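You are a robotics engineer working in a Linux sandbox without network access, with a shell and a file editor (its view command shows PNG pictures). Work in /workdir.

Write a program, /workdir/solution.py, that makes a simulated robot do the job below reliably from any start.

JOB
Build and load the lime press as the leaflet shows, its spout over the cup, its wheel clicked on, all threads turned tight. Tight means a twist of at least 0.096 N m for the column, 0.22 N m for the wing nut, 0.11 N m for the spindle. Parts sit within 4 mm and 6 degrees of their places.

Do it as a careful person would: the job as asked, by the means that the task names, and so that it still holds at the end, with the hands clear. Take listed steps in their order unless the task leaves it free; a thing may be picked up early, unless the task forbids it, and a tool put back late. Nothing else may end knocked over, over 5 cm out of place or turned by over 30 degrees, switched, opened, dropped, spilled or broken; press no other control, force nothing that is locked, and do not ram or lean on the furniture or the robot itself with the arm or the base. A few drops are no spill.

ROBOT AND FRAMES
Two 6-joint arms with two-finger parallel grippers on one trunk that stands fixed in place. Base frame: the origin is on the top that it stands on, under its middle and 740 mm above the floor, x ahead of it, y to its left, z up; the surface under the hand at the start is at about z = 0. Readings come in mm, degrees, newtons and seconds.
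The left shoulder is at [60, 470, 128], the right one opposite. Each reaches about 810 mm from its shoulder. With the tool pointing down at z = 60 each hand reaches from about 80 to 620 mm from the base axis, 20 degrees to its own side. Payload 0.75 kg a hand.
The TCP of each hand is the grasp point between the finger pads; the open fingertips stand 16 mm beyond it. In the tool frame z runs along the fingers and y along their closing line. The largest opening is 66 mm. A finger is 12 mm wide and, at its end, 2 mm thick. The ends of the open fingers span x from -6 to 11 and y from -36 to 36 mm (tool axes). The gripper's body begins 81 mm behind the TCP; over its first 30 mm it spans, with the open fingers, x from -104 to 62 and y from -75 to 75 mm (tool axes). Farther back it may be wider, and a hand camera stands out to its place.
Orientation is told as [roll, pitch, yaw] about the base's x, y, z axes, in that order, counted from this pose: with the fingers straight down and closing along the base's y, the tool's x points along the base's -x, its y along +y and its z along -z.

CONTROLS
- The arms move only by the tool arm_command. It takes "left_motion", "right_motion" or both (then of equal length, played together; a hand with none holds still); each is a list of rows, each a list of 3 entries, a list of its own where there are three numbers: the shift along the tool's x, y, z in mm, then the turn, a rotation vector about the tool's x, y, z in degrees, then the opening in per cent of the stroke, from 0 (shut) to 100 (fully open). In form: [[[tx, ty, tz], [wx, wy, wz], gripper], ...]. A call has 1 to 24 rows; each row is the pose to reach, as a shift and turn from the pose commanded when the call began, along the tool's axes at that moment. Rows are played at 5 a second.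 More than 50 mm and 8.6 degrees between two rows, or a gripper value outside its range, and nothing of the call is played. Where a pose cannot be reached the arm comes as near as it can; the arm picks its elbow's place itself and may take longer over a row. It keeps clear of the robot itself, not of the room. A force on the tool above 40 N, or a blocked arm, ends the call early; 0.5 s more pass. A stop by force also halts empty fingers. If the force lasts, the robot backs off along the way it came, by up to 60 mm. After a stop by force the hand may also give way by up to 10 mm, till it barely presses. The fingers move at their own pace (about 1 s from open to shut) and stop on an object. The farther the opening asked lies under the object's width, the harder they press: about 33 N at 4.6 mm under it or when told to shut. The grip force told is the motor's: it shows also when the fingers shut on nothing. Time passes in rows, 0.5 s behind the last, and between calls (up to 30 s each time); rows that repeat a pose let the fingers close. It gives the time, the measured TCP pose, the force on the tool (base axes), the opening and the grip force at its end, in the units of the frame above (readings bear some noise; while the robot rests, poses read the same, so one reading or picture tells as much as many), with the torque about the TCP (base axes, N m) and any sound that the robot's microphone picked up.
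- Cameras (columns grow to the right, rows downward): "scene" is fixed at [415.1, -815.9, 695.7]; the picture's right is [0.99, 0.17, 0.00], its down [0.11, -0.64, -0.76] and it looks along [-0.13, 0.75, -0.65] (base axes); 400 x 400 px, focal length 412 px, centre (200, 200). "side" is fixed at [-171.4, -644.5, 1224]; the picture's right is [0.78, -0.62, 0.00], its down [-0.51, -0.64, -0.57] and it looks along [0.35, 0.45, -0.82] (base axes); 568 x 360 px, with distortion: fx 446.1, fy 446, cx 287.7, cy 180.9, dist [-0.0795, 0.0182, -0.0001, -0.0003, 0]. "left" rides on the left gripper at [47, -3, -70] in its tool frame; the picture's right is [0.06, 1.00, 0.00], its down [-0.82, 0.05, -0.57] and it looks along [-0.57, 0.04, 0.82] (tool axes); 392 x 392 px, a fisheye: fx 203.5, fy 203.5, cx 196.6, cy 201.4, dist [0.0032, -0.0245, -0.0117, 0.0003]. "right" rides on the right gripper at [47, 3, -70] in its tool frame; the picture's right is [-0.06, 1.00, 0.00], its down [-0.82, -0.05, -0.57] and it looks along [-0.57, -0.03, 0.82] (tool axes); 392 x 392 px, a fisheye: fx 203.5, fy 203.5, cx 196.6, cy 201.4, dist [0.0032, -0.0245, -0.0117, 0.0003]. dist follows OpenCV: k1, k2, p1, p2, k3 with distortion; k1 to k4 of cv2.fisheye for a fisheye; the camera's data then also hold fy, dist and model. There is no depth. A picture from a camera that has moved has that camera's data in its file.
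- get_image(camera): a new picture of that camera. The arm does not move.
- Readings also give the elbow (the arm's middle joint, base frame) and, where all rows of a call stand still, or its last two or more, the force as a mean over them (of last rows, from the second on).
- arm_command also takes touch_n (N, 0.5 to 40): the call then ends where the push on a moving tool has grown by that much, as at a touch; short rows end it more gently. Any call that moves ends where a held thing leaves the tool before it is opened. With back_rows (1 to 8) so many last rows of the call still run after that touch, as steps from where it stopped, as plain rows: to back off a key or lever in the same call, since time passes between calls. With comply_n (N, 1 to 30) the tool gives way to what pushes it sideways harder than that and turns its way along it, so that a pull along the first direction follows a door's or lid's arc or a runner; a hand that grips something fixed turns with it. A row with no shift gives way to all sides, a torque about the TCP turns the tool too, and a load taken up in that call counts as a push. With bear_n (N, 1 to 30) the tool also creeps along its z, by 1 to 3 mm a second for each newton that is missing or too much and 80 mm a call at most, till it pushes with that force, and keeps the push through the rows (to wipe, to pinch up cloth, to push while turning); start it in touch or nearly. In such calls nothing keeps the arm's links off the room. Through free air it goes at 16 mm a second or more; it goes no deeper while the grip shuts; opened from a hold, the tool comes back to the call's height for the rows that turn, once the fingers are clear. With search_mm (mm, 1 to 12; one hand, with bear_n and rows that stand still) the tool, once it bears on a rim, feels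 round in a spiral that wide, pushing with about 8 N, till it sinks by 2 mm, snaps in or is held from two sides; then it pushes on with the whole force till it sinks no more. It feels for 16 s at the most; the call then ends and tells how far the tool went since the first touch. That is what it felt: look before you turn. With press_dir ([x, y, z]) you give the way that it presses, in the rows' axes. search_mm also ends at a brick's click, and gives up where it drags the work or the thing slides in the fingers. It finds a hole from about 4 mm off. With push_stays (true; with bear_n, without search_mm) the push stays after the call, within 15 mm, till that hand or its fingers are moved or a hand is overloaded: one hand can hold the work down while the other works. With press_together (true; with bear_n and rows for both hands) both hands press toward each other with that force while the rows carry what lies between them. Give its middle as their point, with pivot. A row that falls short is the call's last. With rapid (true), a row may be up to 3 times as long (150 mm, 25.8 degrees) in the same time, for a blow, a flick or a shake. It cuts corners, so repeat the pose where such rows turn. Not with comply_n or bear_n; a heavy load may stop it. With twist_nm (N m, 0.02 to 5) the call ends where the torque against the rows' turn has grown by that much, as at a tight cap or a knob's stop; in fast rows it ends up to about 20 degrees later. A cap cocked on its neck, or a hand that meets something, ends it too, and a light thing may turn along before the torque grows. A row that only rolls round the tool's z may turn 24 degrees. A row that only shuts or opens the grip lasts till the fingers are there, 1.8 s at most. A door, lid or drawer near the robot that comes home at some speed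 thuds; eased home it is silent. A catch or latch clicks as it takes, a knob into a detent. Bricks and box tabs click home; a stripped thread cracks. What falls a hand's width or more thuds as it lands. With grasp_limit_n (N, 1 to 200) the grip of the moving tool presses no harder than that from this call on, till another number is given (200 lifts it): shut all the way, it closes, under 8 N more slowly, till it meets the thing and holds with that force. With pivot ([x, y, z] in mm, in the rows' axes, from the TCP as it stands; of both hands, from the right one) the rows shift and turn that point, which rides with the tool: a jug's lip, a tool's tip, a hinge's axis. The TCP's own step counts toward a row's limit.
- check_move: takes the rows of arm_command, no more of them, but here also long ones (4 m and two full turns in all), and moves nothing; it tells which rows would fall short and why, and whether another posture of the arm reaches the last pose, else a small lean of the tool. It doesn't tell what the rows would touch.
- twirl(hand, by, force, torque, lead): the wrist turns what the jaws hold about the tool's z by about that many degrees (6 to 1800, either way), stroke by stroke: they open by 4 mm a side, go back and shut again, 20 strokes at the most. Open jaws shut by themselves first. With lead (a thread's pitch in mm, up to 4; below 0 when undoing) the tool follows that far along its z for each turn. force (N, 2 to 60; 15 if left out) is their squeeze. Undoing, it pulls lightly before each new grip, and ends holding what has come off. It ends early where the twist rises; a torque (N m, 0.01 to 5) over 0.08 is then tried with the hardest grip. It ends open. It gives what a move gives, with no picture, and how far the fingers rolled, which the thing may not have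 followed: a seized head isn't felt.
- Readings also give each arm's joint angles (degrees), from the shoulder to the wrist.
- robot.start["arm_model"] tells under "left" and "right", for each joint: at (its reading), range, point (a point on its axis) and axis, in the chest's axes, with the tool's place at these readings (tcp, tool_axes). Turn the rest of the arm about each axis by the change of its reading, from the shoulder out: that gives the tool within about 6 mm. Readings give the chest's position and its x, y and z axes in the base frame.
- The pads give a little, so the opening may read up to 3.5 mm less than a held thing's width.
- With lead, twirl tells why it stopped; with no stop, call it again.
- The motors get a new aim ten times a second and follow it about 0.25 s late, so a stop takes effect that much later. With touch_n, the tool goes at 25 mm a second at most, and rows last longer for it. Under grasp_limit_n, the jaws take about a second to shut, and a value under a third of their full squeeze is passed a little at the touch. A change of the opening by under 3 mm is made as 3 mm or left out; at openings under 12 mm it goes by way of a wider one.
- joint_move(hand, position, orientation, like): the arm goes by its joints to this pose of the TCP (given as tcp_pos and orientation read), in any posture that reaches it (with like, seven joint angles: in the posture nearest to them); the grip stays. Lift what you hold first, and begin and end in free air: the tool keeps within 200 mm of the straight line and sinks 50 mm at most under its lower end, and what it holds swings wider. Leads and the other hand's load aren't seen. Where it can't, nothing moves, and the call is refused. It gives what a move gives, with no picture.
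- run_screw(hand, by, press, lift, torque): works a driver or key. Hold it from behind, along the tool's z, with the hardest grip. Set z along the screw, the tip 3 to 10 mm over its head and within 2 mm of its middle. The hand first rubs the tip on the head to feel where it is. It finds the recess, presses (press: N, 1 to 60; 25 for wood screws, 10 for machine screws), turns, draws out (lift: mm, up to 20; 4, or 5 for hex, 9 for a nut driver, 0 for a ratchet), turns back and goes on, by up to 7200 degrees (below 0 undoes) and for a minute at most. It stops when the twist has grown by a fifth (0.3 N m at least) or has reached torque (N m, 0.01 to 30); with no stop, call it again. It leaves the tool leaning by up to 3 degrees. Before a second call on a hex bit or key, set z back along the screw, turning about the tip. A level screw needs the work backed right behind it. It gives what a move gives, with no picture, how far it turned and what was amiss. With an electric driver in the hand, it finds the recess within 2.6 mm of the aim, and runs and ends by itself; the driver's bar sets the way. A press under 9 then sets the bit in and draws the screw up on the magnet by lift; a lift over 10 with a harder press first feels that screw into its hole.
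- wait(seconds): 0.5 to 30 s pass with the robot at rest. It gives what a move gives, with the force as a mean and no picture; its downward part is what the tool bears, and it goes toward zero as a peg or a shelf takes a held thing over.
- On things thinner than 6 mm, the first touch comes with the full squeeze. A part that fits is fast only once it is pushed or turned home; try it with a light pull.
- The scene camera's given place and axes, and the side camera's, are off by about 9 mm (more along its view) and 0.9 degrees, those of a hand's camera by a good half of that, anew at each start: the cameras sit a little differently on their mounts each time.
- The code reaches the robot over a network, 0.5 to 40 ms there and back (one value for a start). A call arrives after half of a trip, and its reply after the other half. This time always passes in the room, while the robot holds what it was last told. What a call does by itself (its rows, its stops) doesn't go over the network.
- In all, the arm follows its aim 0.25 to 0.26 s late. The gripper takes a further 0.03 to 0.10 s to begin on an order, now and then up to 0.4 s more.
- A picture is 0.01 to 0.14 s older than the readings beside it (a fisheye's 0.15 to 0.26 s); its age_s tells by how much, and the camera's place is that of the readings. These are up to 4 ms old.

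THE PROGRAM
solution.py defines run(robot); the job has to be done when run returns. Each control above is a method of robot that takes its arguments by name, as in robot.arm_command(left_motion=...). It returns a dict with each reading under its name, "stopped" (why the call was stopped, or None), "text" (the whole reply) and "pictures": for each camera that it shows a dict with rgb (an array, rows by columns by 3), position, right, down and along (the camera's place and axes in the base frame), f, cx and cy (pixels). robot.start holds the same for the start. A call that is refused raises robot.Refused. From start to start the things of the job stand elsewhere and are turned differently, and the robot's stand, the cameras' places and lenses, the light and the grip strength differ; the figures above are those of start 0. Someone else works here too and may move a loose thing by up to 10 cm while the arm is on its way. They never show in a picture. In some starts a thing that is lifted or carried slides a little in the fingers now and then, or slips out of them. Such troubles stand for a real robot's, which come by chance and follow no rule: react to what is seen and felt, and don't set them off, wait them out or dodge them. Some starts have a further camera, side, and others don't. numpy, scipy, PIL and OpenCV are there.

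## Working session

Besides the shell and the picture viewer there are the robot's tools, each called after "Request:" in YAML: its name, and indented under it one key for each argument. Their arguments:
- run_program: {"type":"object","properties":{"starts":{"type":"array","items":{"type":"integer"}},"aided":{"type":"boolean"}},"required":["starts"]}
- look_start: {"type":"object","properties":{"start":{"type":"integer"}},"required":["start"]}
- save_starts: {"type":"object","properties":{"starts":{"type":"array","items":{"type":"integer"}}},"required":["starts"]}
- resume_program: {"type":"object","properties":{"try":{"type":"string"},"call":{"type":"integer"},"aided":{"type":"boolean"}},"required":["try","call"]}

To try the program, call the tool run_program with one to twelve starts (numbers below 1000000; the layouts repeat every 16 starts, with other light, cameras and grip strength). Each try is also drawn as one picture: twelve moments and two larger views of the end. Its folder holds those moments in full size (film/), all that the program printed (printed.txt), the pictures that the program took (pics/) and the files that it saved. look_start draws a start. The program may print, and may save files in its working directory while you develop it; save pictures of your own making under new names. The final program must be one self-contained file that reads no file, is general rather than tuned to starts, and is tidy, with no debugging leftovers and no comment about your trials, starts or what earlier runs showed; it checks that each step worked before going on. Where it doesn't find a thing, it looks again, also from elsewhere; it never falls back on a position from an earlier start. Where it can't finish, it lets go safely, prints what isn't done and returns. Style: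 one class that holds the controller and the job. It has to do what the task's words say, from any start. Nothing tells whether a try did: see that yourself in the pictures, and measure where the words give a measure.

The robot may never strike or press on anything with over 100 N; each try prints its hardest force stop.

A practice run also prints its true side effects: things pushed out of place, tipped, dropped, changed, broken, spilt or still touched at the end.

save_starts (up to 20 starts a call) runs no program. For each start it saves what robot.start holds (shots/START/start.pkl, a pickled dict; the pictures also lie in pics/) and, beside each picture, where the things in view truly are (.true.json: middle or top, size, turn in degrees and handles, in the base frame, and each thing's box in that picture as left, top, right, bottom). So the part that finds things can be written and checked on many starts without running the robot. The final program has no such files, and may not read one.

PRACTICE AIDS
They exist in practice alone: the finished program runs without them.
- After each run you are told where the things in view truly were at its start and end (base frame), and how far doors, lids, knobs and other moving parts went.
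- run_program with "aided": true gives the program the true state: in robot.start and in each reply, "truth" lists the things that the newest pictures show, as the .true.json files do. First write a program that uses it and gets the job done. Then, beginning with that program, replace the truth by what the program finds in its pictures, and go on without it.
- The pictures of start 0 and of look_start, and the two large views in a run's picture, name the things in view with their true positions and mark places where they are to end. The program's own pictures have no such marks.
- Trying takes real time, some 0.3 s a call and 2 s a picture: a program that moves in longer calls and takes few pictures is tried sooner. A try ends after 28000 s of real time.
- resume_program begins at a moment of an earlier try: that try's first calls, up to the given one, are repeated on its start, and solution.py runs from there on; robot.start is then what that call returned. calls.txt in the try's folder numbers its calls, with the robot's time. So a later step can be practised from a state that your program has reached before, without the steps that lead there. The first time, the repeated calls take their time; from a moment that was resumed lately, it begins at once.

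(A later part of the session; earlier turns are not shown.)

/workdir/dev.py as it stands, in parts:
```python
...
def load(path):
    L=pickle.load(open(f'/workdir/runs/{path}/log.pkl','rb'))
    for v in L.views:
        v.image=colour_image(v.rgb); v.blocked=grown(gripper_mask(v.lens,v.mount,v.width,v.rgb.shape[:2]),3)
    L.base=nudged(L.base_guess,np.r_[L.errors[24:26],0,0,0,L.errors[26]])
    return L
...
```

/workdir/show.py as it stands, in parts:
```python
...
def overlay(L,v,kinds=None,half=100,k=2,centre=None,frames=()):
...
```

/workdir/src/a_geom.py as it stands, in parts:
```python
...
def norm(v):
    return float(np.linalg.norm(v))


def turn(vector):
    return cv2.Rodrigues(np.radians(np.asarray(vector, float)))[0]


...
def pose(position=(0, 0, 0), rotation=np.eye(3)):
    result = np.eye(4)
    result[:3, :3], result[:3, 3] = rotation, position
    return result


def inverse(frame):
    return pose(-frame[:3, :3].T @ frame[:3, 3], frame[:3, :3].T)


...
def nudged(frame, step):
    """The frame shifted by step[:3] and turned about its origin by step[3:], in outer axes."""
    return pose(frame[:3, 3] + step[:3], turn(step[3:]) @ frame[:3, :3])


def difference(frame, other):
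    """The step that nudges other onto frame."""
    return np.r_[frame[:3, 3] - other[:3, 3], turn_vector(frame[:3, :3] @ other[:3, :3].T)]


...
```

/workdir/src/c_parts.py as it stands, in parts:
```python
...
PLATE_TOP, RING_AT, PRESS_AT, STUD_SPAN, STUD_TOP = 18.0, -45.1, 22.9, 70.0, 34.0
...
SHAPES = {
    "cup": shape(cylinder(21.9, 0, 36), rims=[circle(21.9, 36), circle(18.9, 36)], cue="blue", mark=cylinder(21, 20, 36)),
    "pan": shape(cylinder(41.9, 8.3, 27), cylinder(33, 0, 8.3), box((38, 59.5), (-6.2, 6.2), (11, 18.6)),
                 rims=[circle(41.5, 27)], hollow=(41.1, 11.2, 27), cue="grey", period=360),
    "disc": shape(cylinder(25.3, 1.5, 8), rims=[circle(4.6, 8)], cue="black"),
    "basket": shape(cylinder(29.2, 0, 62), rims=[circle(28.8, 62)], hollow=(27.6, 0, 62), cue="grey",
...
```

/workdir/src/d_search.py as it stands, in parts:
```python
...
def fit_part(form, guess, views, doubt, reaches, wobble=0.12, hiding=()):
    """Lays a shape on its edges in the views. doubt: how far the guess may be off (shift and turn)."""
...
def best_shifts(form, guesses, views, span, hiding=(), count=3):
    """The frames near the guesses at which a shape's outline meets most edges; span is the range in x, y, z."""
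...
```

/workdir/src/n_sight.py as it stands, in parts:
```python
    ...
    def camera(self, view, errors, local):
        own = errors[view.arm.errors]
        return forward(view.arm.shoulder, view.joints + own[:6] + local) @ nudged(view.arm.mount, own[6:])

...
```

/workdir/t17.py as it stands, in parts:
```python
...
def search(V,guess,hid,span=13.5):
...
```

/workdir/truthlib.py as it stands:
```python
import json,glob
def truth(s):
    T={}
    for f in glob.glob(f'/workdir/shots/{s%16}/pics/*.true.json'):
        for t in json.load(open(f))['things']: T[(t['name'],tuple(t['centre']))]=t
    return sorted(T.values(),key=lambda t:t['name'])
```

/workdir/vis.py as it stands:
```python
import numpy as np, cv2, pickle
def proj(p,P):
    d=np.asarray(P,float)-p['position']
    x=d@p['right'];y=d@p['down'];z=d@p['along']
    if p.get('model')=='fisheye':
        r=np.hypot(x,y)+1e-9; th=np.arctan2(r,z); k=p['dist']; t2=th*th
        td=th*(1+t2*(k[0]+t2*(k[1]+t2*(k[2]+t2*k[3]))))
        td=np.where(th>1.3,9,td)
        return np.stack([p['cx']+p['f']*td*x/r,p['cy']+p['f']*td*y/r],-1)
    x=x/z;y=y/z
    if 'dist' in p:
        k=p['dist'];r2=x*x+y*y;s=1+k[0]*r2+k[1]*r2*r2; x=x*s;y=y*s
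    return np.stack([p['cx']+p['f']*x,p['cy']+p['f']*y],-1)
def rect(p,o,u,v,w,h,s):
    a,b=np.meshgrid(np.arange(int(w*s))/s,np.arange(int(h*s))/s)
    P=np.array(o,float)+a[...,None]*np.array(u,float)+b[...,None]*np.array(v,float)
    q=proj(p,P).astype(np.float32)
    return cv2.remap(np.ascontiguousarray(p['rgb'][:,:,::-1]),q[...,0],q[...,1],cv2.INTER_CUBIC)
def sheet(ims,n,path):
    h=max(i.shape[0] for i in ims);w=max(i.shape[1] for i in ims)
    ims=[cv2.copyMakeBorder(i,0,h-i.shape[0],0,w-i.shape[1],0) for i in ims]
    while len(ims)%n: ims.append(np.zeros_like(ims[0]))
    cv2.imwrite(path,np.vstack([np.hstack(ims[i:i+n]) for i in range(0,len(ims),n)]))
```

```bash
cd /workdir; for s in 12 1 5; do python3 show.py 030_start$s | tr '|' '\n' | grep "site spindle\|site wheel" | tr '\n' '|'; echo; done; cat dev.py | head -30
```

```text
 143 r sight_site spindle n1391 | 144 r sight_site spindle n1429 | 152 r sight_site wheel n1556 | 153 r sight_site wheel n1609 | 157 r sight_site wheel n1766 |
 136 r sight_site spindle n1064 | 153 l sight_site spindle n1162 | 164 r sight_site wheel n1296 |
 121 r sight_site spindle n990 | 130 r sight_site wheel n1125 |
import pickle,glob,sys,time
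for f in sorted(glob.glob('/workdir/src/[a-l]_*.py')): exec(compile(open(f).read(),f,'exec'))
from vis import sheet
np.set_printoptions(precision=2,suppress=True,linewidth=200)
SH={'left':np.array([60.,470,128]),'right':np.array([60.,-470,128])}
def rd(d,h):
    r,p,y=d[h+'_orientation']; return pose(d[h+'_tcp_pos'],turn(Z*y)@turn(Y*p)@turn(X*r)@DOWN)
def lens_of(p): return Data(f=p['f'],centre=np.array([p['cx'],p['cy']]),dist=p['dist'])
def cam_of(p):
    u,_,v=np.linalg.svd(np.array([p['right'],p['down'],p['along']]).T); return pose(p['position'],u@v)
def hand_of(p,d): return min(HANDS,key=lambda h:norm(p['position']-np.array(d[h+'_tcp_pos'])))
def draw(rgb,pts,c=None,half=60,k=4,gamma=.8):
    c=np.round(np.median(pts[0],0) if c is None else c).astype(int); c=np.clip(c,half,392-half)
    a=(255*(rgb[c[1]-half:c[1]+half,c[0]-half:c[0]+half,::-1]/255.)**gamma).astype(np.uint8); a=cv2.resize(a,None,fx=k,fy=k,interpolation=cv2.INTER_CUBIC)
    for P,col in zip(pts,[(0,255,0),(255,0,255),(255,255,0),(0,0,255)]):
        for u in (P-c+half+.5)*k:
            if np.all(np.isfinite(u)) and np.abs(u).max()<1e4: cv2.circle(a,(int(u[0]*8-4),int(u[1]*8-4)),7,col,-1,cv2.LINE_AA,3)
    return a
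from truthlib import truth
def load(path):
    L=pickle.load(open(f'/workdir/runs/{path}/log.pkl','rb'))
    for v in L.views:
        v.image=colour_image(v.rgb); v.blocked=grown(gripper_mask(v.lens,v.mount,v.width,v.rgb.shape[:2]),3)
    L.base=nudged(L.base_guess,np.r_[L.errors[24:26],0,0,0,L.errors[26]])
    return L
def up(v,g=.8): return np.ascontiguousarray((255*(v.rgb[::-1,::-1,::-1]/255.)**g).astype(np.uint8))
```

```bash
cd /workdir; cat > t30.py <<'E'
from show import *
ims=[]
for run,idx in (('030_start12',(143,144,152)),('030_start1',(136,153,164)),('030_start5',(121,130,131))):
    L=load(run)
    for i in idx: ims.append(overlay(L,L.views[i],['crossbar','spindle'],85,2,(196,150)))
cv2.imwrite('v/s.png',np.vstack([np.hstack(ims[i:i+3]) for i in range(0,9,3)]))
E
python3 t30.py
```

```text
(no output)
```

View /workdir/v/s.png

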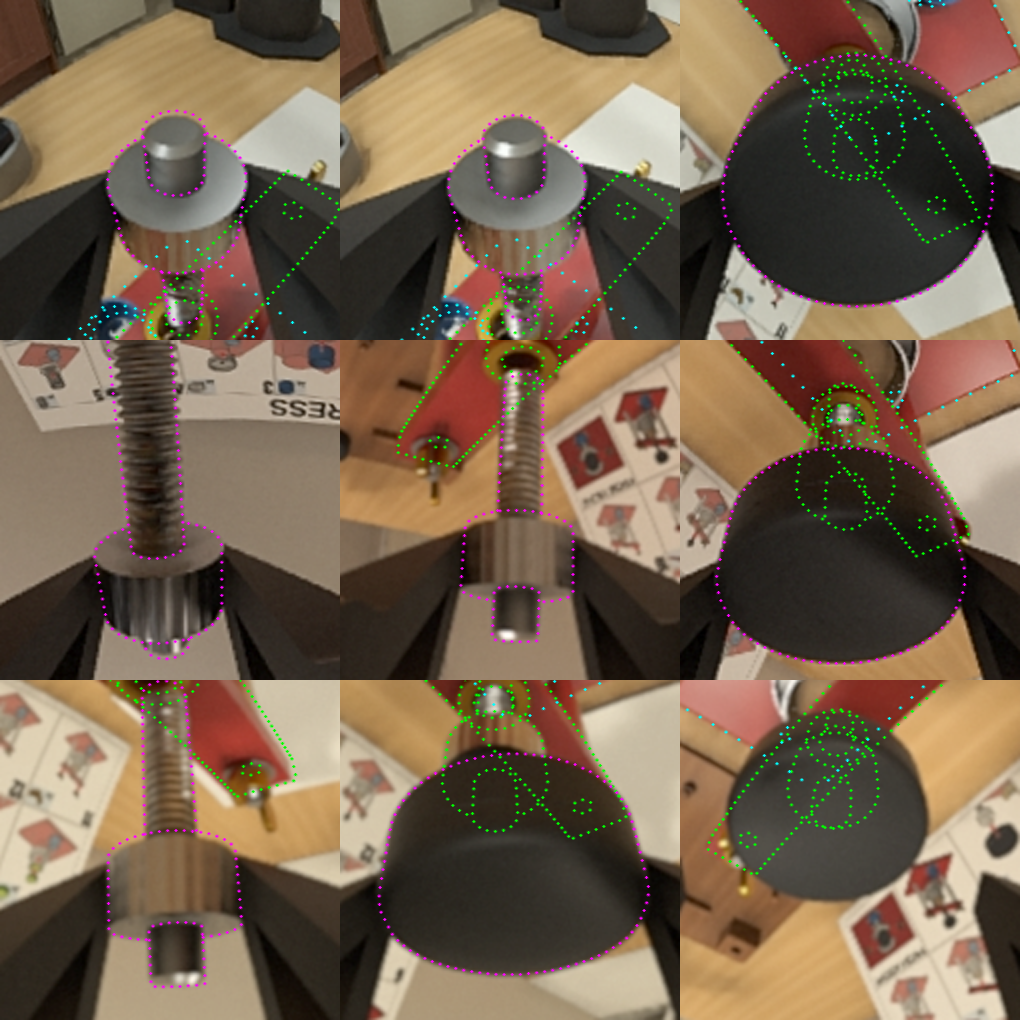

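```bash
cd /workdir; cat > t30.py <<'E'
from show import *
ims=[]
for run,idx in (('030_start1',(136,137,154)),('030_start12',(145,146,147))):
    L=load(run)
    for i in idx: ims.append(overlay(L,L.views[i],['crossbar','spindle'],170 if i==136 else 85,1 if i==136 else 2,(196,170))); print(i,L.views[i].tag,L.views[i].n)
cv2.imwrite('v/s.png',np.vstack([np.hstack(ims[i:i+3]) for i in range(0,6,3)]))
E
python3 t30.py; awk '$1>=1072 && $1<=1096' runs/030_start1/calls.txt | cut -c1-150;  awk '$1>=1450 && $1<=1462' runs/030_start12/calls.txt | cut -c1-150
```

```text
136 sight_site 1064
137 sight_site 1084
154 sight_site 1185
145 sight_site 1454
146 sight_site 1473
147 sight_site 1487
1072 1447.5 s arm_command
1073 1448.8 s arm_command
1074 1450.4 s arm_command
1075 1455.9 s arm_command
1076 1456.7 s arm_command
1077 1458.3 s arm_command
1078 1459.1 s arm_command
1079 1459.8 s arm_command
1080 1460.5 s arm_command
1081 1461.3 s arm_command
1082 1462.0 s arm_command
1083 1463.1 s wait
1084 1463.1 s get_image
1085 1464.7 s arm_command
1086 1466.8 s arm_command
1087 1468.2 s arm_command
1088 1469.3 s arm_command
1089 1470.7 s arm_command
1090 1472.2 s arm_command
1091 1474.6 s arm_command
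1092 1475.6 s arm_command
1093 1477.9 s arm_command
1094 1479.2 s arm_command
1095 1480.4 s arm_command
1096 1481.9 s arm_command
1450 1750.8 s arm_command
1451 1751.5 s arm_command
1452 1752.2 s arm_command
1453 1753.2 s wait
1454 1753.2 s get_image
1455 1754.8 s arm_command
1456 1756.7 s arm_command
1457 1758.7 s arm_command
1458 1760.3 s arm_command
1459 1762.2 s arm_command
1460 1763.8 s arm_command
1461 1767.8 s arm_command
1462 1768.7 s arm_command
```

View /workdir/v/s.png

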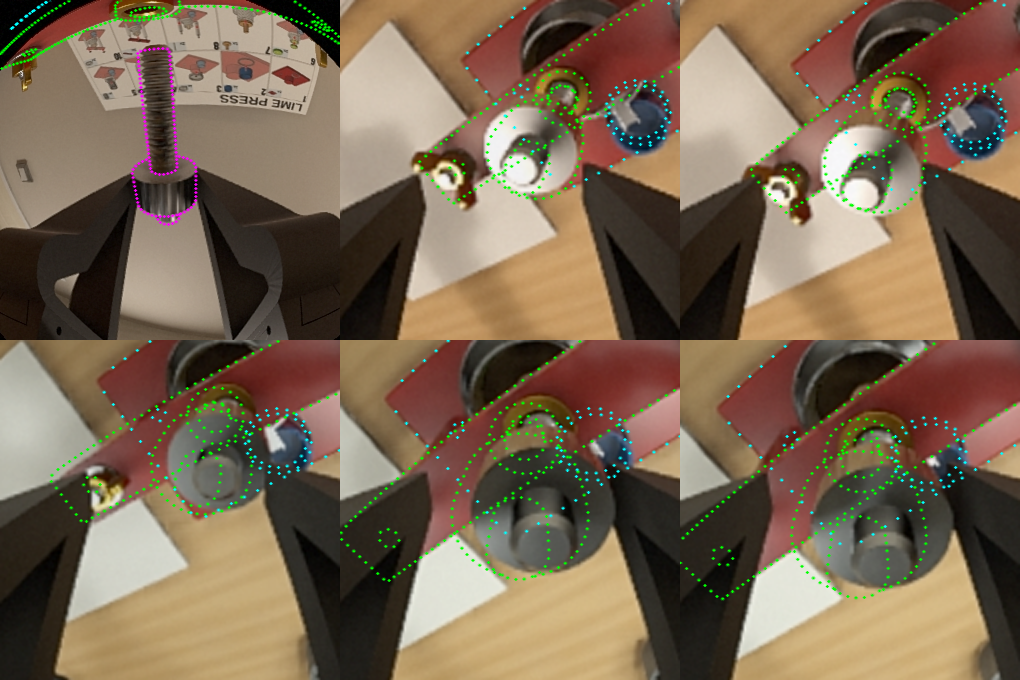

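```bash
cd /workdir; for f in runs/0{29,30}_start*/printed.txt; do echo "-- $f"; grep -A4 -B1 "plan nut" $f | grep -v "last look\|^--\|base \|sight" | cut -c1-110 | awk '/measure/{m=$0;next} /plan/{printf "\n%s |%s", m,$0; next} {printf " |%s",$0}' | sed 's/  */ /g; s/support//; s/colour//; s/measure nut//; s/plan nut//' | cut -c1-260; echo; done
```

```text
-- runs/029_start0/printed.txt

-- runs/029_start1/printed.txt

  [ 232.3 -391.5 12.5] [0.93, 0.21, 0.29]  0.69  0.97 |  right lean 46 w 39 cost 22 | grasp [ 2.4 2. 5. 0.6 -0.5 0.3] w 0.0 f 22.8 [0.2, 6.4, 18.9] |the nut is not in the fingers.
  [ 214.1 -375.2 8.7] [0.95, 0.31, 0.03]  0.83  0.96 |  right lean -30 w 9.6 cost 24 | [697 1007s] right hand out of reach, approached as far as the arm can: row 3 (row 3: the arm would meet the | grasp [-0.2 -0.5 0.2 -0. -0.1 -0.4] w 10.4 f 32.4 [-0.2, -0.9, 
  [ 387.8 -500.1 8.8] [0.99, -0.1, -0.0]  0.65  0.99 |  right lean 0 w 9.6 cost 9 | grasp [ 0.2 -0.8 0.2 -0.1 0.1 -0.1] w 9.6 f 32.2 [-0.3, -0.4, -0.4]
  [ 387.8 -500.5 10.1] [0.99, -0.11, -0.01]  0.63  0.97 |  right lean 0 w 9.6 cost 9 | grasp [-0.1 -0.6 0.2 0.1 -0. 0. ] w 9.6 f 31.5 [-0.6, -0.5, 0.5] |no hand can take the nut to its place.
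  [ 389.2 -500.4 9.4] [0.99, -0.11, -0.02]  0.67  0.97 |  right lean 0 w 9.6 cost 9 | grasp [-0.7 0.2 -0.9 -0.1 0. 0.1] w 9.6 f 31.8 [1.0, 1.7, 4.4]
  [ 389. -500.3 8.8] [0.99, -0.12, 0.01]  0.75  0.98 |  right lean 0 w 9.6 cost 9 | grasp [-0.5 -0.7 -1.5 -0.1 0.1 0.2] w 9.9 f 32.4 [-0.1, 0.0, 1.9]
  [ 389. -498.8 9.1] [1.0, -0.09, 0.01]  0.65  0.99 |  right lean 0 w 9.6 cost 9 | grasp [ 0.3 -0.8 -1. -0.3 0.3 0.3] w 9.6 f 32.3 [-1.9, 0.0, -0.6] |no hand can take the nut to its place.
  [ 388.7 -501.3 8.6] [0.99, -0.12, 0.01]  0.71  0.98 |  right lean 0 w 9.6 cost 9 | grasp [-0.7 -0.4 0.1 0. 0.2 0.2] w 9.6 f 32.4 [-0.1, 1.3, 4.5]
  [ 391.1 -499.8 9.4] [0.99, -0.14, -0.01]  0.68  0.99 |  right lean 0 w 9.6 cost 9 | grasp [-0.4 -0.3 -0.7 0. 0.1 -0.2] w 9.6 f 31.9 [0.5, 1.1, 0.9]
  [ 388.3 -501. 8.9] [0.99, -0.11, 0.0]  0.70  0.99 |  right lean 0 w 9.6 cost 9 | grasp [ 0.7 -1. 0.7 -0.1 0. -0.4] w 9.6 f 32.3 [1.9, 0.5, 0.8] |no hand can take the nut to its place.
  [ 389. -499.6 8.7] [1.0, -0.09, 0.0]  0.66  0.99 |  right lean 0 w 9.6 cost 9 | grasp [ 0.3 -0.2 -1.6 -0.1 0.1 -0. ] w 9.9 f 31.9 [1.5, 0.8, 5.1]
  [ 389. -500.2 8.9] [0.99, -0.13, 0.01]  0.71  0.99 |  right lean 0 w 9.6 cost 9 | grasp [-1.9 -1.3 -1.8 -0.2 0.1 0.3] w 9.9 f 32.0 [-0.4, -0.1, 0.9]
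  [ 387.7 -500.1 10. ] [0.99, -0.11, -0.01]  0.65  0.97 |  right lean 0 w 9.6 cost 9 | grasp [-0. 0.5 -0.2 -0.1 -0.2 0.2] w 9.6 f 31.9 [1.2, 2.5, 5.5] |no hand can take the nut to its place.
  [ 390.1 -499.2 8.2] [0.99, -0.12, -0.01]  0.62  0.98 |  right lean 0 w 9.6 cost 9 | grasp [ 0.5 -0.1 0.8 0.1 -0.1 -0.2] w 9.6 f 32.2 [0.3, -0.1, -0.4]
  [ 387.2 -500.2 8.7] [0.99, -0.11, -0.02]  0.69  0.98 |  right lean 0 w 9.6 cost 9 | grasp [ 0.5 -0.6 -0.3 -0.2 0.1 -0.2] w 9.6 f 31.7 [0.0, 1.3, 6.5]
  [ 388.6 -500.2 9.3] [0.99, -0.12, -0.0]  0.63  0.98 |  right lean 0 w 9.6 cost 9 | grasp [ 0.5 -0. -0.2 0.2 -0.3 0.2] w 9.6 f 31.8 [1.8, 0.1, 0.1] |no hand can take the nut to its place. | 

-- runs/029_start10/printed.txt

-- runs/029_start14/printed.txt

-- runs/029_start3/printed.txt

-- runs/029_start4/printed.txt

-- runs/030_start0/printed.txt

-- runs/030_start1/printed.txt

  [ 232.7 -391.4 12.2] [0.93, 0.21, 0.29]  0.74  0.97 |  right lean 46 w 39 cost 18 | [668 891s] stops so far: 2, the hardest at 42 N / stopped in row 4 (right hand): the force on the tool passe | grasp [ 2.7 1.8 5.2 0.5 -0.5 0.2] w 50.4 f 0.1 [1.6, -0.3, 33.9
  [ 232.2 -391.1 12.7] [0.93, 0.21, 0.31]  0.75  0.98 |  right lean 64 w 39 cost 26 | grasp [-0.2 0. -0.8 0.1 -0. -0. ] w 38.2 f 31.6 [-0.5, 1.1, 1.5] | hold 0.77 93 [-0.6 -0.4 -0.5 0.7 -2.1 -1.8]
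  [ 515. -268.4 9. ] [0.06, -1.0, 0.03]  0.77  0.95 |  right lean -30 w 9.6 cost 22 | grasp [-0.9 -1. -1.7 -0.1 0.3 0.1] w 12.2 f 31.6 [3.0, 0.4, -0.2]
  [ 451.8 -467.6 8.2] [0.9, -0.44, 0.01]  0.83  0.99 |  right lean 56 w 38 cost 31 | grasp [ 0.2 -0.4 -0.5 0.1 -0.2 -0. ] w 37.4 f 32.2 [1.9, -1.2, 6.1] | [880 1182s] stops so far: 2, the hardest at 42 N / stopped in row 10 (right hand): the held thing left th
  [ 544.3 -429.4 10.9] [-0.0, 0.0, 1.0]  0.83  0.96 |  right lean 0 w 39 cost 0 | grasp [ 0. -0.1 0.7 -0.2 -0.2 0.1] w 38.2 f 31.6 [-0.2, -0.2, 3.6] | hold 0.76 81 [-0.3 -0.2 -0.9 0.4 0.7 -0.6]

-- runs/030_start10/printed.txt

  [ 211.1 -451.7 8.8] [1.0, -0.03, 0.01]  0.86  0.96 |  right lean 56 w 39 cost 22 | grasp [ 0.8 0.6 -0.4 0.1 -0.1 -0.1] w 38.2 f 32.9 [-2.3, 0.3, -0.4] | hold 0.87 93 [-0.3 -0.1 0.5 0.3 0.4 -0.2]
  [379.7 -13.5 188.6] [-0.0, -0.0, 1.0]  0.79  0.71 |  right lean 20 w 39 cost 8 | grasp [-0.2 2. 2.4 0.4 -0.1 0.5] w 38.2 f 32.6 [1.4, 2.2, 0.1] | [767 1001s] stopped in row 3 (right hand): the held thing left the tool |the nut has slipped out of the fingers.

-- runs/030_start12/printed.txt

  [ 323.5 -418.8 8.6] [-0.87, -0.49, 0.02]  0.74  0.94 |  right lean -30 w 9.6 cost 17 | [722 882s] stops so far: 1, the hardest at 41 N / stopped in row 3 (right hand): the force on the tool passe | grasp [ 0.8 2. 5.2 0.3 -0.7 0.2] w 20.8 f 0.1 [-6.7, 1.1, 16
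  [ 323.9 -418.7 8.2] [-0.89, -0.45, -0.04]  0.80  0.98 |  right lean 0 w 9.6 cost 19 | grasp [ 0.5 0.3 -0.2 -0. -0.2 -0.4] w 9.6 f 32.6 [0.4, -1.2, 3.2]
  [ 387.7 -499.5 8.7] [0.99, -0.11, 0.0]  0.72  0.98 |  right lean 56 w 38 cost 30 | grasp [ 1. 0.3 0.6 -0. -0.3 -0. ] w 0.0 f 26.0 [4.3, 10.0, 9.6] |the nut is not in the fingers.
  [ 352.3 -494. 7.8] [-0.99, 0.11, 0.03]  0.77  0.97 |  right lean -75 w 38 cost 39 | grasp [ 1. 0.4 -1.7 0.1 -0.5 -0.1] w 30.0 f 33.0 [-1.3, -2.2, 9.9] |the nut is not in the fingers.
  [ 349.1 -491.7 5.3] [-0.98, -0.16, -0.14]  0.46  0.92 |  right lean -90 w 39 cost 42 | grasp [ 0.7 -0.9 0.9 -0. -0.2 -0.2] w 37.6 f 33.3 [-0.9, -5.5, 13.1] | hold 0.48 88 [-2.2 0.1 -1.4 1.6 1.3 -3.1]
  [ 349.4 -490. 6.9] [-0.85, -0.26, -0.45]  0.87  0.99 |  right lean 75 w 39 cost 64 | grasp [-0. -0.4 -0.2 -0.2 0.2 0.3] w 38.1 f 32.8 [-0.8, -0.4, -0.2] | hold 0.86 93 [-1.3 -0.5 1. 0.7 -0.5 -1.7]
  [ 172.5 -398.6 7.7] [-0.37, 0.93, -0.09]  0.72  0.97 |  right lean -30 w 9.6 cost 17 | grasp [-0.6 -0.6 -0.9 0.1 0.1 0.1] w 11.4 f 33.3 [-2.2, 0.6, 13.6]
  [ 390.6 -504. 8.3] [0.99, -0.1, 0.03]  0.82  0.99 |  right lean 56 w 38 cost 30 | grasp [ 0.7 -0.4 -0. 0.1 -0.3 -0.1] w 37.4 f 32.9 [3.0, 0.8, 10.2] | hold 0.71 102 [ 0.3 -0.8 0. 0.5 -0.8 -2.4]

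-- runs/030_start14/printed.txt

  [ 333.6 -325.3 23.8] [0.0, -0.0, 1.0]  0.76  0.84 |  right lean 10 w 39 cost 10 | grasp [ 1. 0.6 0.7 0.1 0.1 -0.3] w 38.1 f 33.1 [-0.1, 0.7, -0.6] | hold 0.79 88 [-0.6 -0.3 3.4 0.5 -0. -0.9]
  [ 273.9 -329.3 23.2] [0.0, 0.0, 1.0]  0.71  0.92 |  right lean 0 w 39 cost 1 | grasp [ 0. -0. -0.1 -0. 0. 0.1] w 38.1 f 32.9 [1.1, 0.3, 0.1] | hold 0.80 89 [-1.1 0.1 2.2 -0.9 -0.9 -1. ]
  [ 428.6 -206.8 11. ] [0.49, -0.87, 0.03]  0.68  0.80 |  right lean 0 w 9.6 cost 21 | grasp [-0.8 -1.8 0.8 -0.2 0.3 0.1] w 9.8 f 32.6 [2.4, 1.9, 1.0]
  [ 187.6 -252.7 9.3] [-0.26, 0.97, 0.02]  0.69  0.97 |  right lean 56 w 38 cost 32 | grasp [-0.4 -0.7 0.8 -0.1 -0.1 -0.2] w 37.0 f 32.4 [-2.1, -2.9, 17.9] | hold 0.65 97 [ 1.4 1. -0.1 -2.9 4.5 2.8]
  [464.8 -67. 7.4] [0.99, -0.1, -0.14]  0.54  0.93 |  left lean 45 w 9.6 cost 51 | grasp [ 1.3 -0.1 -0.2 -0. -0.4 -0.1] w 10.4 f 32.6 [-1.0, 0.4, 0.6]
  [ 191.2 -260.1 8.8] [0.37, 0.93, 0.01]  0.76  0.96 |  right lean 64 w 38 cost 33 | grasp [ 1. 0.5 0.7 0.3 -0.3 -0.1] w 37.0 f 32.9 [2.3, 0.7, 18.7] | [1057 1349s] stopped in row 3 (right hand): the held thing left the tool |the nut has slipped out of the fin

-- runs/030_start3/printed.txt

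-- runs/030_start4/printed.txt

  [ 199.7 -267.3 9.9] [-0.36, 0.93, 0.03]  0.64  0.97 |  right lean 56 w 38 cost 32 | grasp [-1.3 -0.6 -1.8 -0.1 0. 0. ] w 0.0 f 25.5 [-0.6, -1.0, 0.6] |the nut is not in the fingers.
  [ 203.8 -289.1 9.2] [-0.6, -0.8, 0.0]  0.82  0.92 |  right lean -75 w 38 cost 41 | grasp [-0.5 -0.2 -0.5 0.1 -0.2 0.4] w 37.4 f 32.6 [-6.3, -2.5, 17.8] | hold 0.64 87 [-1.9 -1.2 1. -1. -0.6 4. ]
  [430.9 -60.8 9.6] [0.45, -0.89, 0.1]  0.58  0.90 |  right lean 75 w 39 cost 57 | grasp [ 0.1 0.7 0.3 0.3 -0.2 0.1] w 10.1 f 32.7 [0.2, 0.4, 0.1] |the nut is not in the fingers.

-- runs/030_start5/printed.txt

  [ 441.1 -308.4 20.1] [-1.0, -0.02, 0.0]  0.71  0.96 |  right lean -75 w 39 cost 38 | grasp [-0.1 -0.5 -0.9 0.1 -0.1 -0.1] w 38.1 f 33.2 [-1.6, 0.3, 1.3] | hold 0.73 95 [-1.2 0. 1.6 0.1 -0.5 -0.4]
  [ 278.1 -214.4 21.4] [-0.0, -0.0, 1.0]  0.77  0.96 |  right lean 10 w 39 cost 6 | grasp [-0.5 -0.7 -1.2 0.1 -0. -0.2] w 38.1 f 33.4 [2.2, 1.4, 0.1] | hold 0.72 90 [-1.1 -0.1 1.5 -0.2 -0.2 -0.3]
```

```bash
cd /workdir; for f in runs/0{29,30}_start*/printed.txt; do echo -n "$(echo $f | cut -d/ -f2) "; grep "^TRUE \(cup\|pan\|disc\|basket\|lime\|plunger\)" $f | sed 's/TRUE \([a-z]*\) (\[\([^]]*\)\], \([^,]*\), \([0-9]*\)).*/\1(\2;\4)/; s/\.0//g; s/, /,/g' | tr '\n' ' '; echo; done; grep -h -B1 "inspect lime" runs/030_start*/printed.txt | grep -v "^--" | cut -c1-120 | paste - - | cut -c1-200; ls start0; grep -n "leaflet" -i start0/pics/*.json | head -3
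```

```text
029_start0 cup(-47,0,36;0) pan(13,1,66;0) disc(22,0,67;0) basket(22,1,94;0) lime(21,1,77;0) lime(25,1,89;0) plunger(24,-2,123;0) 
029_start1 cup(-47,-1,36;0) pan(13,2,66;0) disc(23,1,67;0) basket(23,3,94;0) lime(20,3,77;0) lime(22,-1,89;0) plunger(25,-2,123;0) 
029_start10 cup(-47,0,36;0) pan(14,0,66;0) disc(22,1,67;0) basket(23,1,94;0) lime(22,-1,77;0) lime(21,-3,89;0) 
029_start14 cup(-47,0,36;0) pan(14,-1,66;0) disc(22,1,67;0) basket(22,1,94;0) lime(26,0,77;0) lime(22,1,89;0) 
029_start3 cup(-46,0,36;0) pan(14,0,66;0) disc(23,0,67;0) basket(22,3,94;0) lime(22,0,77;0) lime(21,2,89;0) plunger(23,-2,123;0) 
029_start4 cup(-45,0,36;0) pan(15,0,66;0) disc(25,0,67;0) basket(24,-1,94;0) lime(25,-3,77;0) 
030_start0 cup(-46,2,36;0) pan(14,1,66;0) disc(22,2,67;0) basket(22,3,94;0) lime(26,4,77;0) 
030_start1 cup(-47,0,36;0) pan(13,1,66;0) disc(23,2,67;0) basket(23,3,94;0) lime(24,1,77;0) lime(23,4,89;0) plunger(23,0,123;0) 
030_start10 cup(-47,0,36;0) pan(14,0,66;0) disc(23,0,67;0) basket(24,0,94;0) lime(25,0,77;0) lime(22,-3,89;0) plunger(25,2,123;0) 
030_start12 cup(-46,0,36;0) pan(13,1,66;0) disc(23,1,67;0) basket(23,2,94;0) lime(27,1,77;0) lime(26,2,89;0) plunger(25,1,123;0) 
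030_start14 cup(-46,1,36;0) pan(13,1,66;0) disc(23,2,67;0) basket(23,2,94;0) lime(25,1,77;0) lime(21,1,89;0) plunger(25,2,123;0) 
030_start3 cup(-45,0,36;0) pan(14,1,66;0) disc(23,0,67;0) basket(23,1,94;0) lime(20,3,77;0) lime(23,1,89;0) plunger(24,-2,123;0) 
030_start4 cup(-46,0,36;0) pan(15,0,66;0) disc(23,-1,67;0) basket(22,0,94;0) lime(26,1,77;0) lime(25,1,89;0) plunger(25,-3,123;0) 
030_start5 cup(-45,0,36;0) pan(14,0,66;0) disc(25,1,67;0) basket(25,1,94;0) lime(24,0,77;0) lime(23,-2,89;0) plunger(26,-2,123;0) 
  down to [ 0.3 -0.1 52.6] [0.3, -0.9, -1.2]	  inspect lime 0.51 0.54 [ 3.   4.4 -0.4  0.   0.   0.7] [26.4  5.4 71. ]
  down to [ 2.  -3.6 60.6] [0.9, -0.8, 0.4]	  inspect lime 0.46 0.45 [-0.8 -1.3 -0.5 -0.   0.  -1.2] [23.4 -0.7 70.7]
  down to [ 0.4 -0.2 42.3] [3.6, -5.5, -0.1]	  inspect lime 0.44 0.46 [-1.4  3.1  0.6  0.  -0.  -0.4] [22.9  3.7 83.8]
  down to [ 0.4 -0.6 55. ] [1.1, -4.7, 0.7]	  inspect lime 0.73 0.56 [ 1.1  0.9  0.4 -0.   0.  -0.4] [25.5 -0.3 71.5]
  down to [-1.2 -1.1 37.5] [3.0, 3.7, 0.3]	  inspect lime 0.51 0.47 [-3.2 -2.9 -0.6 -0.   0.1 -1.4] [21.5 -3.1 82.5]
  down to [ 0.  -0.2 54.3] [3.3, -6.6, 1.1]	  inspect lime 0.54 0.52 [ 3.4  1.2  0.3  0.  -0.   0.7] [26.3  0.9 71.8]
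  down to [ 0.2 -0.1 42.8] [2.3, -5.7, 0.6]	  inspect lime 0.51 0.49 [ 2.1  1.2  0.4  0.  -0.   0.6] [25.  1. 84.]
  down to [ 0.4 -1.1 53.8] [-0.6, -0.4, -2.1]	  inspect lime 0.40 0.47 [ 0.  -0.6 -0.2 -0.   0.  -0.3] [24.2  2.4 70.9]
  down to [-0.7  0.6 44.6] [0.3, 1.4, 0.7]	  inspect lime 0.45 0.45 [-3.6 -2.1 -0.9 -0.  -0.1  0.5] [20.8  1.2 82. ]
  down to [-0.6 -0.2 54.9] [-1.5, 1.5, -1.2]	  inspect lime 0.42 0.47 [-3.1  1.3 -2.1  0.   0.   0.9] [20.6  2.6 69.8]
  down to [-0.7 -0.6 44.4] [0.9, -0.5, 1.5]	  inspect lime 0.44 0.46 [-1.2  1.9  0.4  0.   0.   0.5] [22.3  1.4 84.1]
  down to [ 0.1  0.8 53.1] [-3.1, 2.9, -1.5]	  inspect lime 0.72 0.45 [ 2.4  1.9  0.2  0.   0.  -0.3] [25.9  0.7 71.9]
  down to [-0.1  0.5 42.1] [1.5, -1.5, -1.5]	  inspect lime 0.38 0.45 [-1.8  0.3 -0.  -0.   0.   3.2] [22.1 -0.3 83.7]
  down to [-0.3 -0.8 55.2] [0.8, -1.1, 0.9]	  inspect lime 0.49 0.40 [-0.7  0.9 -0.2 -0.   0.   0.4] [24.2  1.2 70.7]
  down to [ 0.4  0.2 42.5] [-2.6, 2.8, -1.3]	  inspect lime 0.46 0.45 [-0.8 -1.2  0.3 -0.1 -0.  -1.2] [23.4 -2.6 83. ]
pics
```

```bash
cd /workdir; for k in pan disc basket plunger; do echo "== $k"; for s in 0 1 3 4 5 10 12 14; do awk -v k=$k '/plan /{p=$3" "$5} /  hold/{h=$0} /poke/{n++; q=$0} /down to/{d=$0} /inspect/{i=$0} $1=="TRUE"{if($2==k) print p,"n"n, substr(d,10,20), "|", substr(i,index(i,"[")), "|", $3,$4; n=0}' runs/030_start$s/printed.txt | sed 's/  */ /g'; done; done
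```

```text
== pan
left 0 n1 [ 0. 0. -0.2] [4 | [ 0.9 1.1 0.1 -0.3 -0.7 -2.6] [23.8 1.1 52.1] | ([14.0, 1.0,
left 0 n1 [ 0.1 0.2 -0.1] [3 | [ 0.8 1.4 0.1 -0.4 -1. 0.5] [23.7 1.4 52.1] | ([13.0, 1.0,
left 0 n1 [-0.3 0.1 1. ] [3 | [ 0.3 1.2 1.2 -0.3 -0.2 -0.1] [23.2 1.2 53.2] | ([14.0, 1.0,
left 0 n1 [ 0.7 -0.2 0.1] [1 | [ 0.3 -1. 0.9 -0.1 -0.7 -0.7] [23.3 -1. 52.9] | ([15.0, 0.0,
left 0 n1 [-0.6 -0.6 1. ] [- | [ 0.7 -1.1 -0.5 0.8 -0.6 -3.9] [23.6 -1.1 51.5] | ([14.0, 0.0,
right 0 n2 [-0.4 0.3 1.1] [- | [ 0.7 -0.8 1. 0. -0.8 1. ] [23.6 -0.8 53. ] | ([14.0, 0.0,
left 0 n1 [-0.4 0.5 0.1] [- | [-0.8 0.6 1.2 0.3 -0.7 -0.4] [22.1 0.6 53.2] | ([13.0, 1.0,
left 20 n1 [0.1 0.3 0.5] [2.2, | [ 0.4 0.3 0.6 -0.3 -0.6 0.5] [23.3 0.3 52.6] | ([13.0, 1.0,
== disc
left 0 n1 [-0.1 0.4 4.7] [- | [ 0.1 0.7 0.9 -0.1 0.1 0.1] [23. 2.1 64.4] | ([22.0, 2.0,
left 10 n1 [ 0.3 -0.5 2.2] [0 | [ 0. -0. 1.1 -0.1 -0.1 -0.2] [23.8 1.1 64.2] | ([23.0, 2.0,
left 0 n1 [ 0.2 -0.8 1.2] [3 | [ 0.6 -0.9 -0.1 0. 0.1 -0.5] [23.9 0.3 63.8] | ([23.0, 0.0,
left 0 n1 [-0.4 -0.1 1.8] [0 | [-1.4 -1. 0.7 -0.3 0.2 -0.9] [21.7 -1.1 64.3] | ([23.0, -1.0,
left 0 n2 [1. 0.9 0.9] [-4.4 | [ 0.9 1.5 1.1 0.1 -0.1 -0.9] [24.4 0.6 64. ] | ([25.0, 1.0,
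left 20 n4 [-1. 1.5 7.5] [3 | [-0.7 1.4 1.5 -0.2 -0.1 0.8] [23.5 -0.5 64.6] | ([23.0, 0.0,
left 0 n2 [ 0.4 -0.4 0.7] [1 | [ 0.6 -0.1 0.8 0. 0.1 -0.8] [22.3 1.1 64.3] | ([23.0, 1.0,
left 20 n3 [-0.6 1.8 3.8] [- | [-0.5 2.3 1.2 -0.2 -0.2 1. ] [23.1 1.7 64.4] | ([23.0, 2.0,
== basket
left 10 n1 [ 0.6 -0.5 -1.3] [2 | [ 0.3 1.1 -1.6 0.4 -0.1 0.8] [23.7 2.9 61.9] | ([22.0, 3.0,
left 10 n1 [ 0.8 1. -0.3] [4 | [ 0.8 1.7 -0.4 0.3 0.1 2.2] [24.6 2.9 62.7] | ([23.0, 3.0,
left 0 n1 [ 0.6 -0.2 -0.2] [4 | [ 0.6 0.9 -2.1 -0.2 -0.3 0.5] [24.5 1.2 61.8] | ([23.0, 1.0,
left 0 n1 [1. 0.2 2.8] [-0.4 | [ 1.2 0.8 -2.1 -0.1 -0.3 0.5] [23. 0.1 61.6] | ([22.0, 0.0,
left 10 n1 [ 0.2 -0.5 1.6] [1 | [ 0.5 -0.3 -0.6 -0.1 -0.2 1.2] [24.9 0.3 62.3] | ([25.0, 1.0,
left 30 n1 [0.5 0.2 1.9] [-2.1 | [ 1.6 -0.3 0.4 1. 1. -3.6] [25.4 -0.8 63.5] | ([24.0, 0.0,
left 10 n1 [ 0.3 1.3 -0.9] [1 | [ 1.1 0.1 -2.5 1.5 0.5 -2. ] [24. 0.8 61.1] | ([23.0, 2.0,
left 30 n1 [ 0.1 -0.7 1.3] [0 | [-0.2 -0.5 0.1 1.4 -0.4 -1.5] [22.9 0.9 63.3] | ([23.0, 2.0,
== plunger
left 20 n1 [-0.6 -0.9 1.4] [4 | [-0.8 -0.2 0.3 -0.3 -0.4 -0.1] [23.7 -0.1 96.5] | ([23.0, 0.0,
left 10 n1 [ 0.3 -1.1 0.4] [3 | [ 1.1 -1.4 -0.2 -0. -0.3 1.4] [24.8 -2.1 96.5] | ([24.0, -2.0,
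left 0 n1 [-1. -0.9 0.1] [3 | [ 0.4 -1.9 -0.7 0.1 -0.1 0.1] [24.2 -3.2 96. ] | ([25.0, -3.0,
left 10 n1 [ 0.6 -0.3 1.3] [2 | [ 1. -0.4 0.7 0.1 -0.2 0.3] [25.9 -2.2 96.5] | ([26.0, -2.0,
right 30 n1 [-0.1 0.3 1.4] [- | [ 0.2 0.8 -0.2 0.2 -0.3 -1.2] [25.4 2.2 96. ] | ([25.0, 2.0,
left 10 n1 [0.9 1.5 1.6] [4.2, | [ 0.6 0.2 -0.7 -0.2 -0.1 -2.1] [23.2 -0.3 95.9] | ([25.0, 1.0,
right 30 n1 [-0.1 -1. 1. ] [- | [ 0. -0.6 0.3 0.1 -0.5 1.5] [24.5 2.6 96.3] | ([25.0, 2.0,
```

```bash
cd /workdir
cat > t31.py <<'E'
from dev import *
def frames(L,v):
    base=nudged(L.base_guess,np.r_[v.errors[24:26],0,0,0,v.errors[26]])
    P=[(k,f) for k,f in v.parts if f is not None]
    if v.load:
        tool=v.camera@inverse(v.mount); f=tool@v.hold
        i=min((i for i,(k,_) in enumerate(P) if k==v.load),key=lambda i:norm(P[i][1][:3,3]-f[:3,3])); P[i]=(v.load,f)
    return base,P
for s in sys.argv[1:]:
    L=load('030_start'+s)
    for i,v in enumerate(L.views):
        if v.tag!='sight_site': continue
        base,P=frames(L,v); bar=[f for k,f in P if k=='crossbar'][0]
        if bar[2,3]<150 or v.load=='crossbar': continue
        hid=[(f,SHAPES[k].solids) for k,f in P if k!='crossbar']; form=SHAPES['crossbar']
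        nom=base@pose([PRESS_AT,0,156.5],turn(Z*90))
        if nom[:3,0]@bar[:3,0]<0: nom=nom@pose(rotation=turn(Z*180))
        a=fit_part(form,bar,[v],(1.5,1.5,.3,.1,.1,1),(5,3,2),hiding=hid); t=time.time()
        fits=[fit_part(form,f,[v],(1.5,1.5,1.5,.3,.3,1),(3,2.5,2),hiding=hid) for f in best_shifts(form,[nom],[v],(6,6,1.5),hid,3)]
        b=max(fits,key=lambda r:r.support)
        if a.support<0.62 or norm(difference(a.frame,b.frame)[:3])>2: print(s,i,v.load,'old %.2f'%a.support,a.count,difference(a.frame,nom)[[0,1,2,5]].round(1),'new %.2f'%b.support,difference(b.frame,nom)[[0,1,2,5]].round(1),'%.1fs'%(time.time()-t))
E
python3 t31.py 1 5 12 14 10 4
```

```text
1 97 washer old 0.59 70 [ 1.   0.3  0.1 -0. ] new 0.60 [ 1.2  0.6 -0.8  0. ] 0.0s
1 127 None old 0.58 113 [0.6 3.5 0.3 0.2] new 0.75 [0.8 1.1 0.8 0.1] 0.1s
1 128 None old 0.60 118 [0.3 3.3 0.3 0.2] new 0.78 [0.7 0.7 1.2 0.1] 0.0s
1 129 None old 0.63 119 [0.2 3.7 0.2 0.2] new 0.78 [0.6 0.9 1.2 0.1] 0.0s
1 130 None old 0.64 139 [0.2 3.6 0.1 0.2] new 0.82 [0.7 1.  1.3 0.1] 0.0s
1 131 None old 0.62 128 [0.1 4.1 0.  0.2] new 0.81 [0.5 1.2 1.  0.1] 0.0s
1 132 None old 0.72 144 [-0.   3.5 -0.2  0.3] new 0.84 [0.6 0.9 1.2 0.1] 0.0s
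1 155 None old 0.72 175 [ 0.3  0.5 -0.4  0. ] new 0.71 [0.4 1.2 1.6 0.3] 0.0s
5 93 washer old 0.53 73 [0.8 0.9 0.3 0.1] new 0.67 [ 1.6  1.4 -1.8  0. ] 0.0s
5 103 None old 0.61 148 [ 1.  -1.5  0.  -0.1] new 0.69 [ 0.8 -1.6  0.9 -0. ] 0.0s
5 112 None old 0.60 80 [ 0.5  0.9  0.3 -0.5] new 0.69 [-3.   1.1 -0.4 -0.1] 0.0s
5 115 None old 0.64 91 [-2.2  1.5  0.3 -0.3] new 0.62 [ 0.5  1.4  1.  -0.2] 0.0s
5 116 None old 0.52 80 [-1.3  2.2  0.2 -0. ] new 0.74 [-0.1  1.8  2.7  0.4] 0.0s
5 122 None old 0.61 159 [ 1.2  0.1  0.1 -0.8] new 0.66 [ 1.4  0.  -1.4 -0.6] 0.0s
5 130 wheel old 0.58 165 [ 0.6  0.3 -0.1 -0.1] new 0.58 [ 0.3 -0.3  0.8 -0.2] 0.1s
5 131 None old 0.51 106 [ 0.1 -0.  -0.1  0.1] new 0.58 [ 1.4  0.7 -3.8  0.1] 0.0s
12 114 nut old 0.85 62 [-1.2 -0.1  0.1 -0.1] new 0.97 [ 0.4  0.2 -1.8 -0.2] 0.0s
12 133 None old 0.60 131 [ 0.5 -0.2  0.3 -1.5] new 0.67 [-0.2  1.8 -0.9 -0.2] 0.0s
12 134 None old 0.75 244 [-0.3  2.7  0.3 -0.4] new 0.81 [-0.1  5.2 -1.4 -0.3] 0.0s
12 143 spindle old 0.45 123 [ 0.4  6.7 -1.2 -1.2] new 0.78 [ 0.8  0.3  1.  -0.5] 0.1s
12 144 spindle old 0.44 121 [ 0.3  7.2 -1.2 -2. ] new 0.72 [ 0.4  0.7  0.3 -0.5] 0.0s
12 145 None old 0.65 167 [-0.5  7.9 -1.2 -0.1] new 0.72 [-0.5  2.1 -1.2 -0.1] 0.0s
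12 146 None old 0.60 167 [-0.5  8.2 -1.  -0.3] new 0.69 [-0.2  2.2  0.5 -0.1] 0.1s
12 147 None old 0.60 169 [-0.3  7.7 -0.9 -0.1] new 0.64 [ 0.1  1.8  0.5 -0.1] 0.0s
12 148 None old 0.66 162 [-0.6  6.7 -0.8 -0.1] new 0.67 [-0.2  1.4  0.8 -0.1] 0.0s
12 152 wheel old 0.57 94 [ 0.6  7.3 -0.9 -0.8] new 0.81 [ 0.7  0.6 -2.4 -0.5] 0.0s
12 153 wheel old 0.67 102 [ 0.6  7.  -1.  -0.9] new 0.78 [ 0.3  1.  -0.3 -0.5] 0.1s
12 157 wheel old 0.70 101 [ 0.5  7.7 -0.9 -0.2] new 0.77 [ 0.2  1.8  1.4 -0.2] 0.0s
12 158 None old 0.53 100 [ 0.8  8.2 -0.9 -0.1] new 0.77 [ 0.6 -0.2  2.2 -0.1] 0.0s
14 113 None old 0.45 282 [-1.5 -0.4  0.6 -0.9] new 0.59 [-3.3 -1.9 -3.9 -0.6] 0.0s
14 117 nut old 0.06 78 [-3.7 -0.5  0.6 -1.8] new 0.24 [-8.1  5.2 -1.8  0.5] 0.0s
14 121 nut old 0.08 77 [-2.8 -0.5  0.6 -1.5] new 0.18 [-3.   5.  -1.5  0.1] 0.0s
14 122 None old 0.12 122 [-1.8  0.6  0.6 -0.8] new 0.34 [-7.3  4.6  2.2 -0.5] 0.0s
14 131 nut old 0.21 162 [-3.8 -0.8  0.5 -0.9] new 0.45 [-5.6  4.5  1.8 -1.8] 0.0s
14 132 nut old 0.13 242 [-2.5  0.7  0.3 -1. ] new 0.72 [-7.5  5.   0.7 -3.8] 0.1s
14 133 None old 0.06 90 [-2.3  0.1  0.6 -1.1] new 0.19 [-7.6  5.3 -2.6  0.6] 0.0s
```

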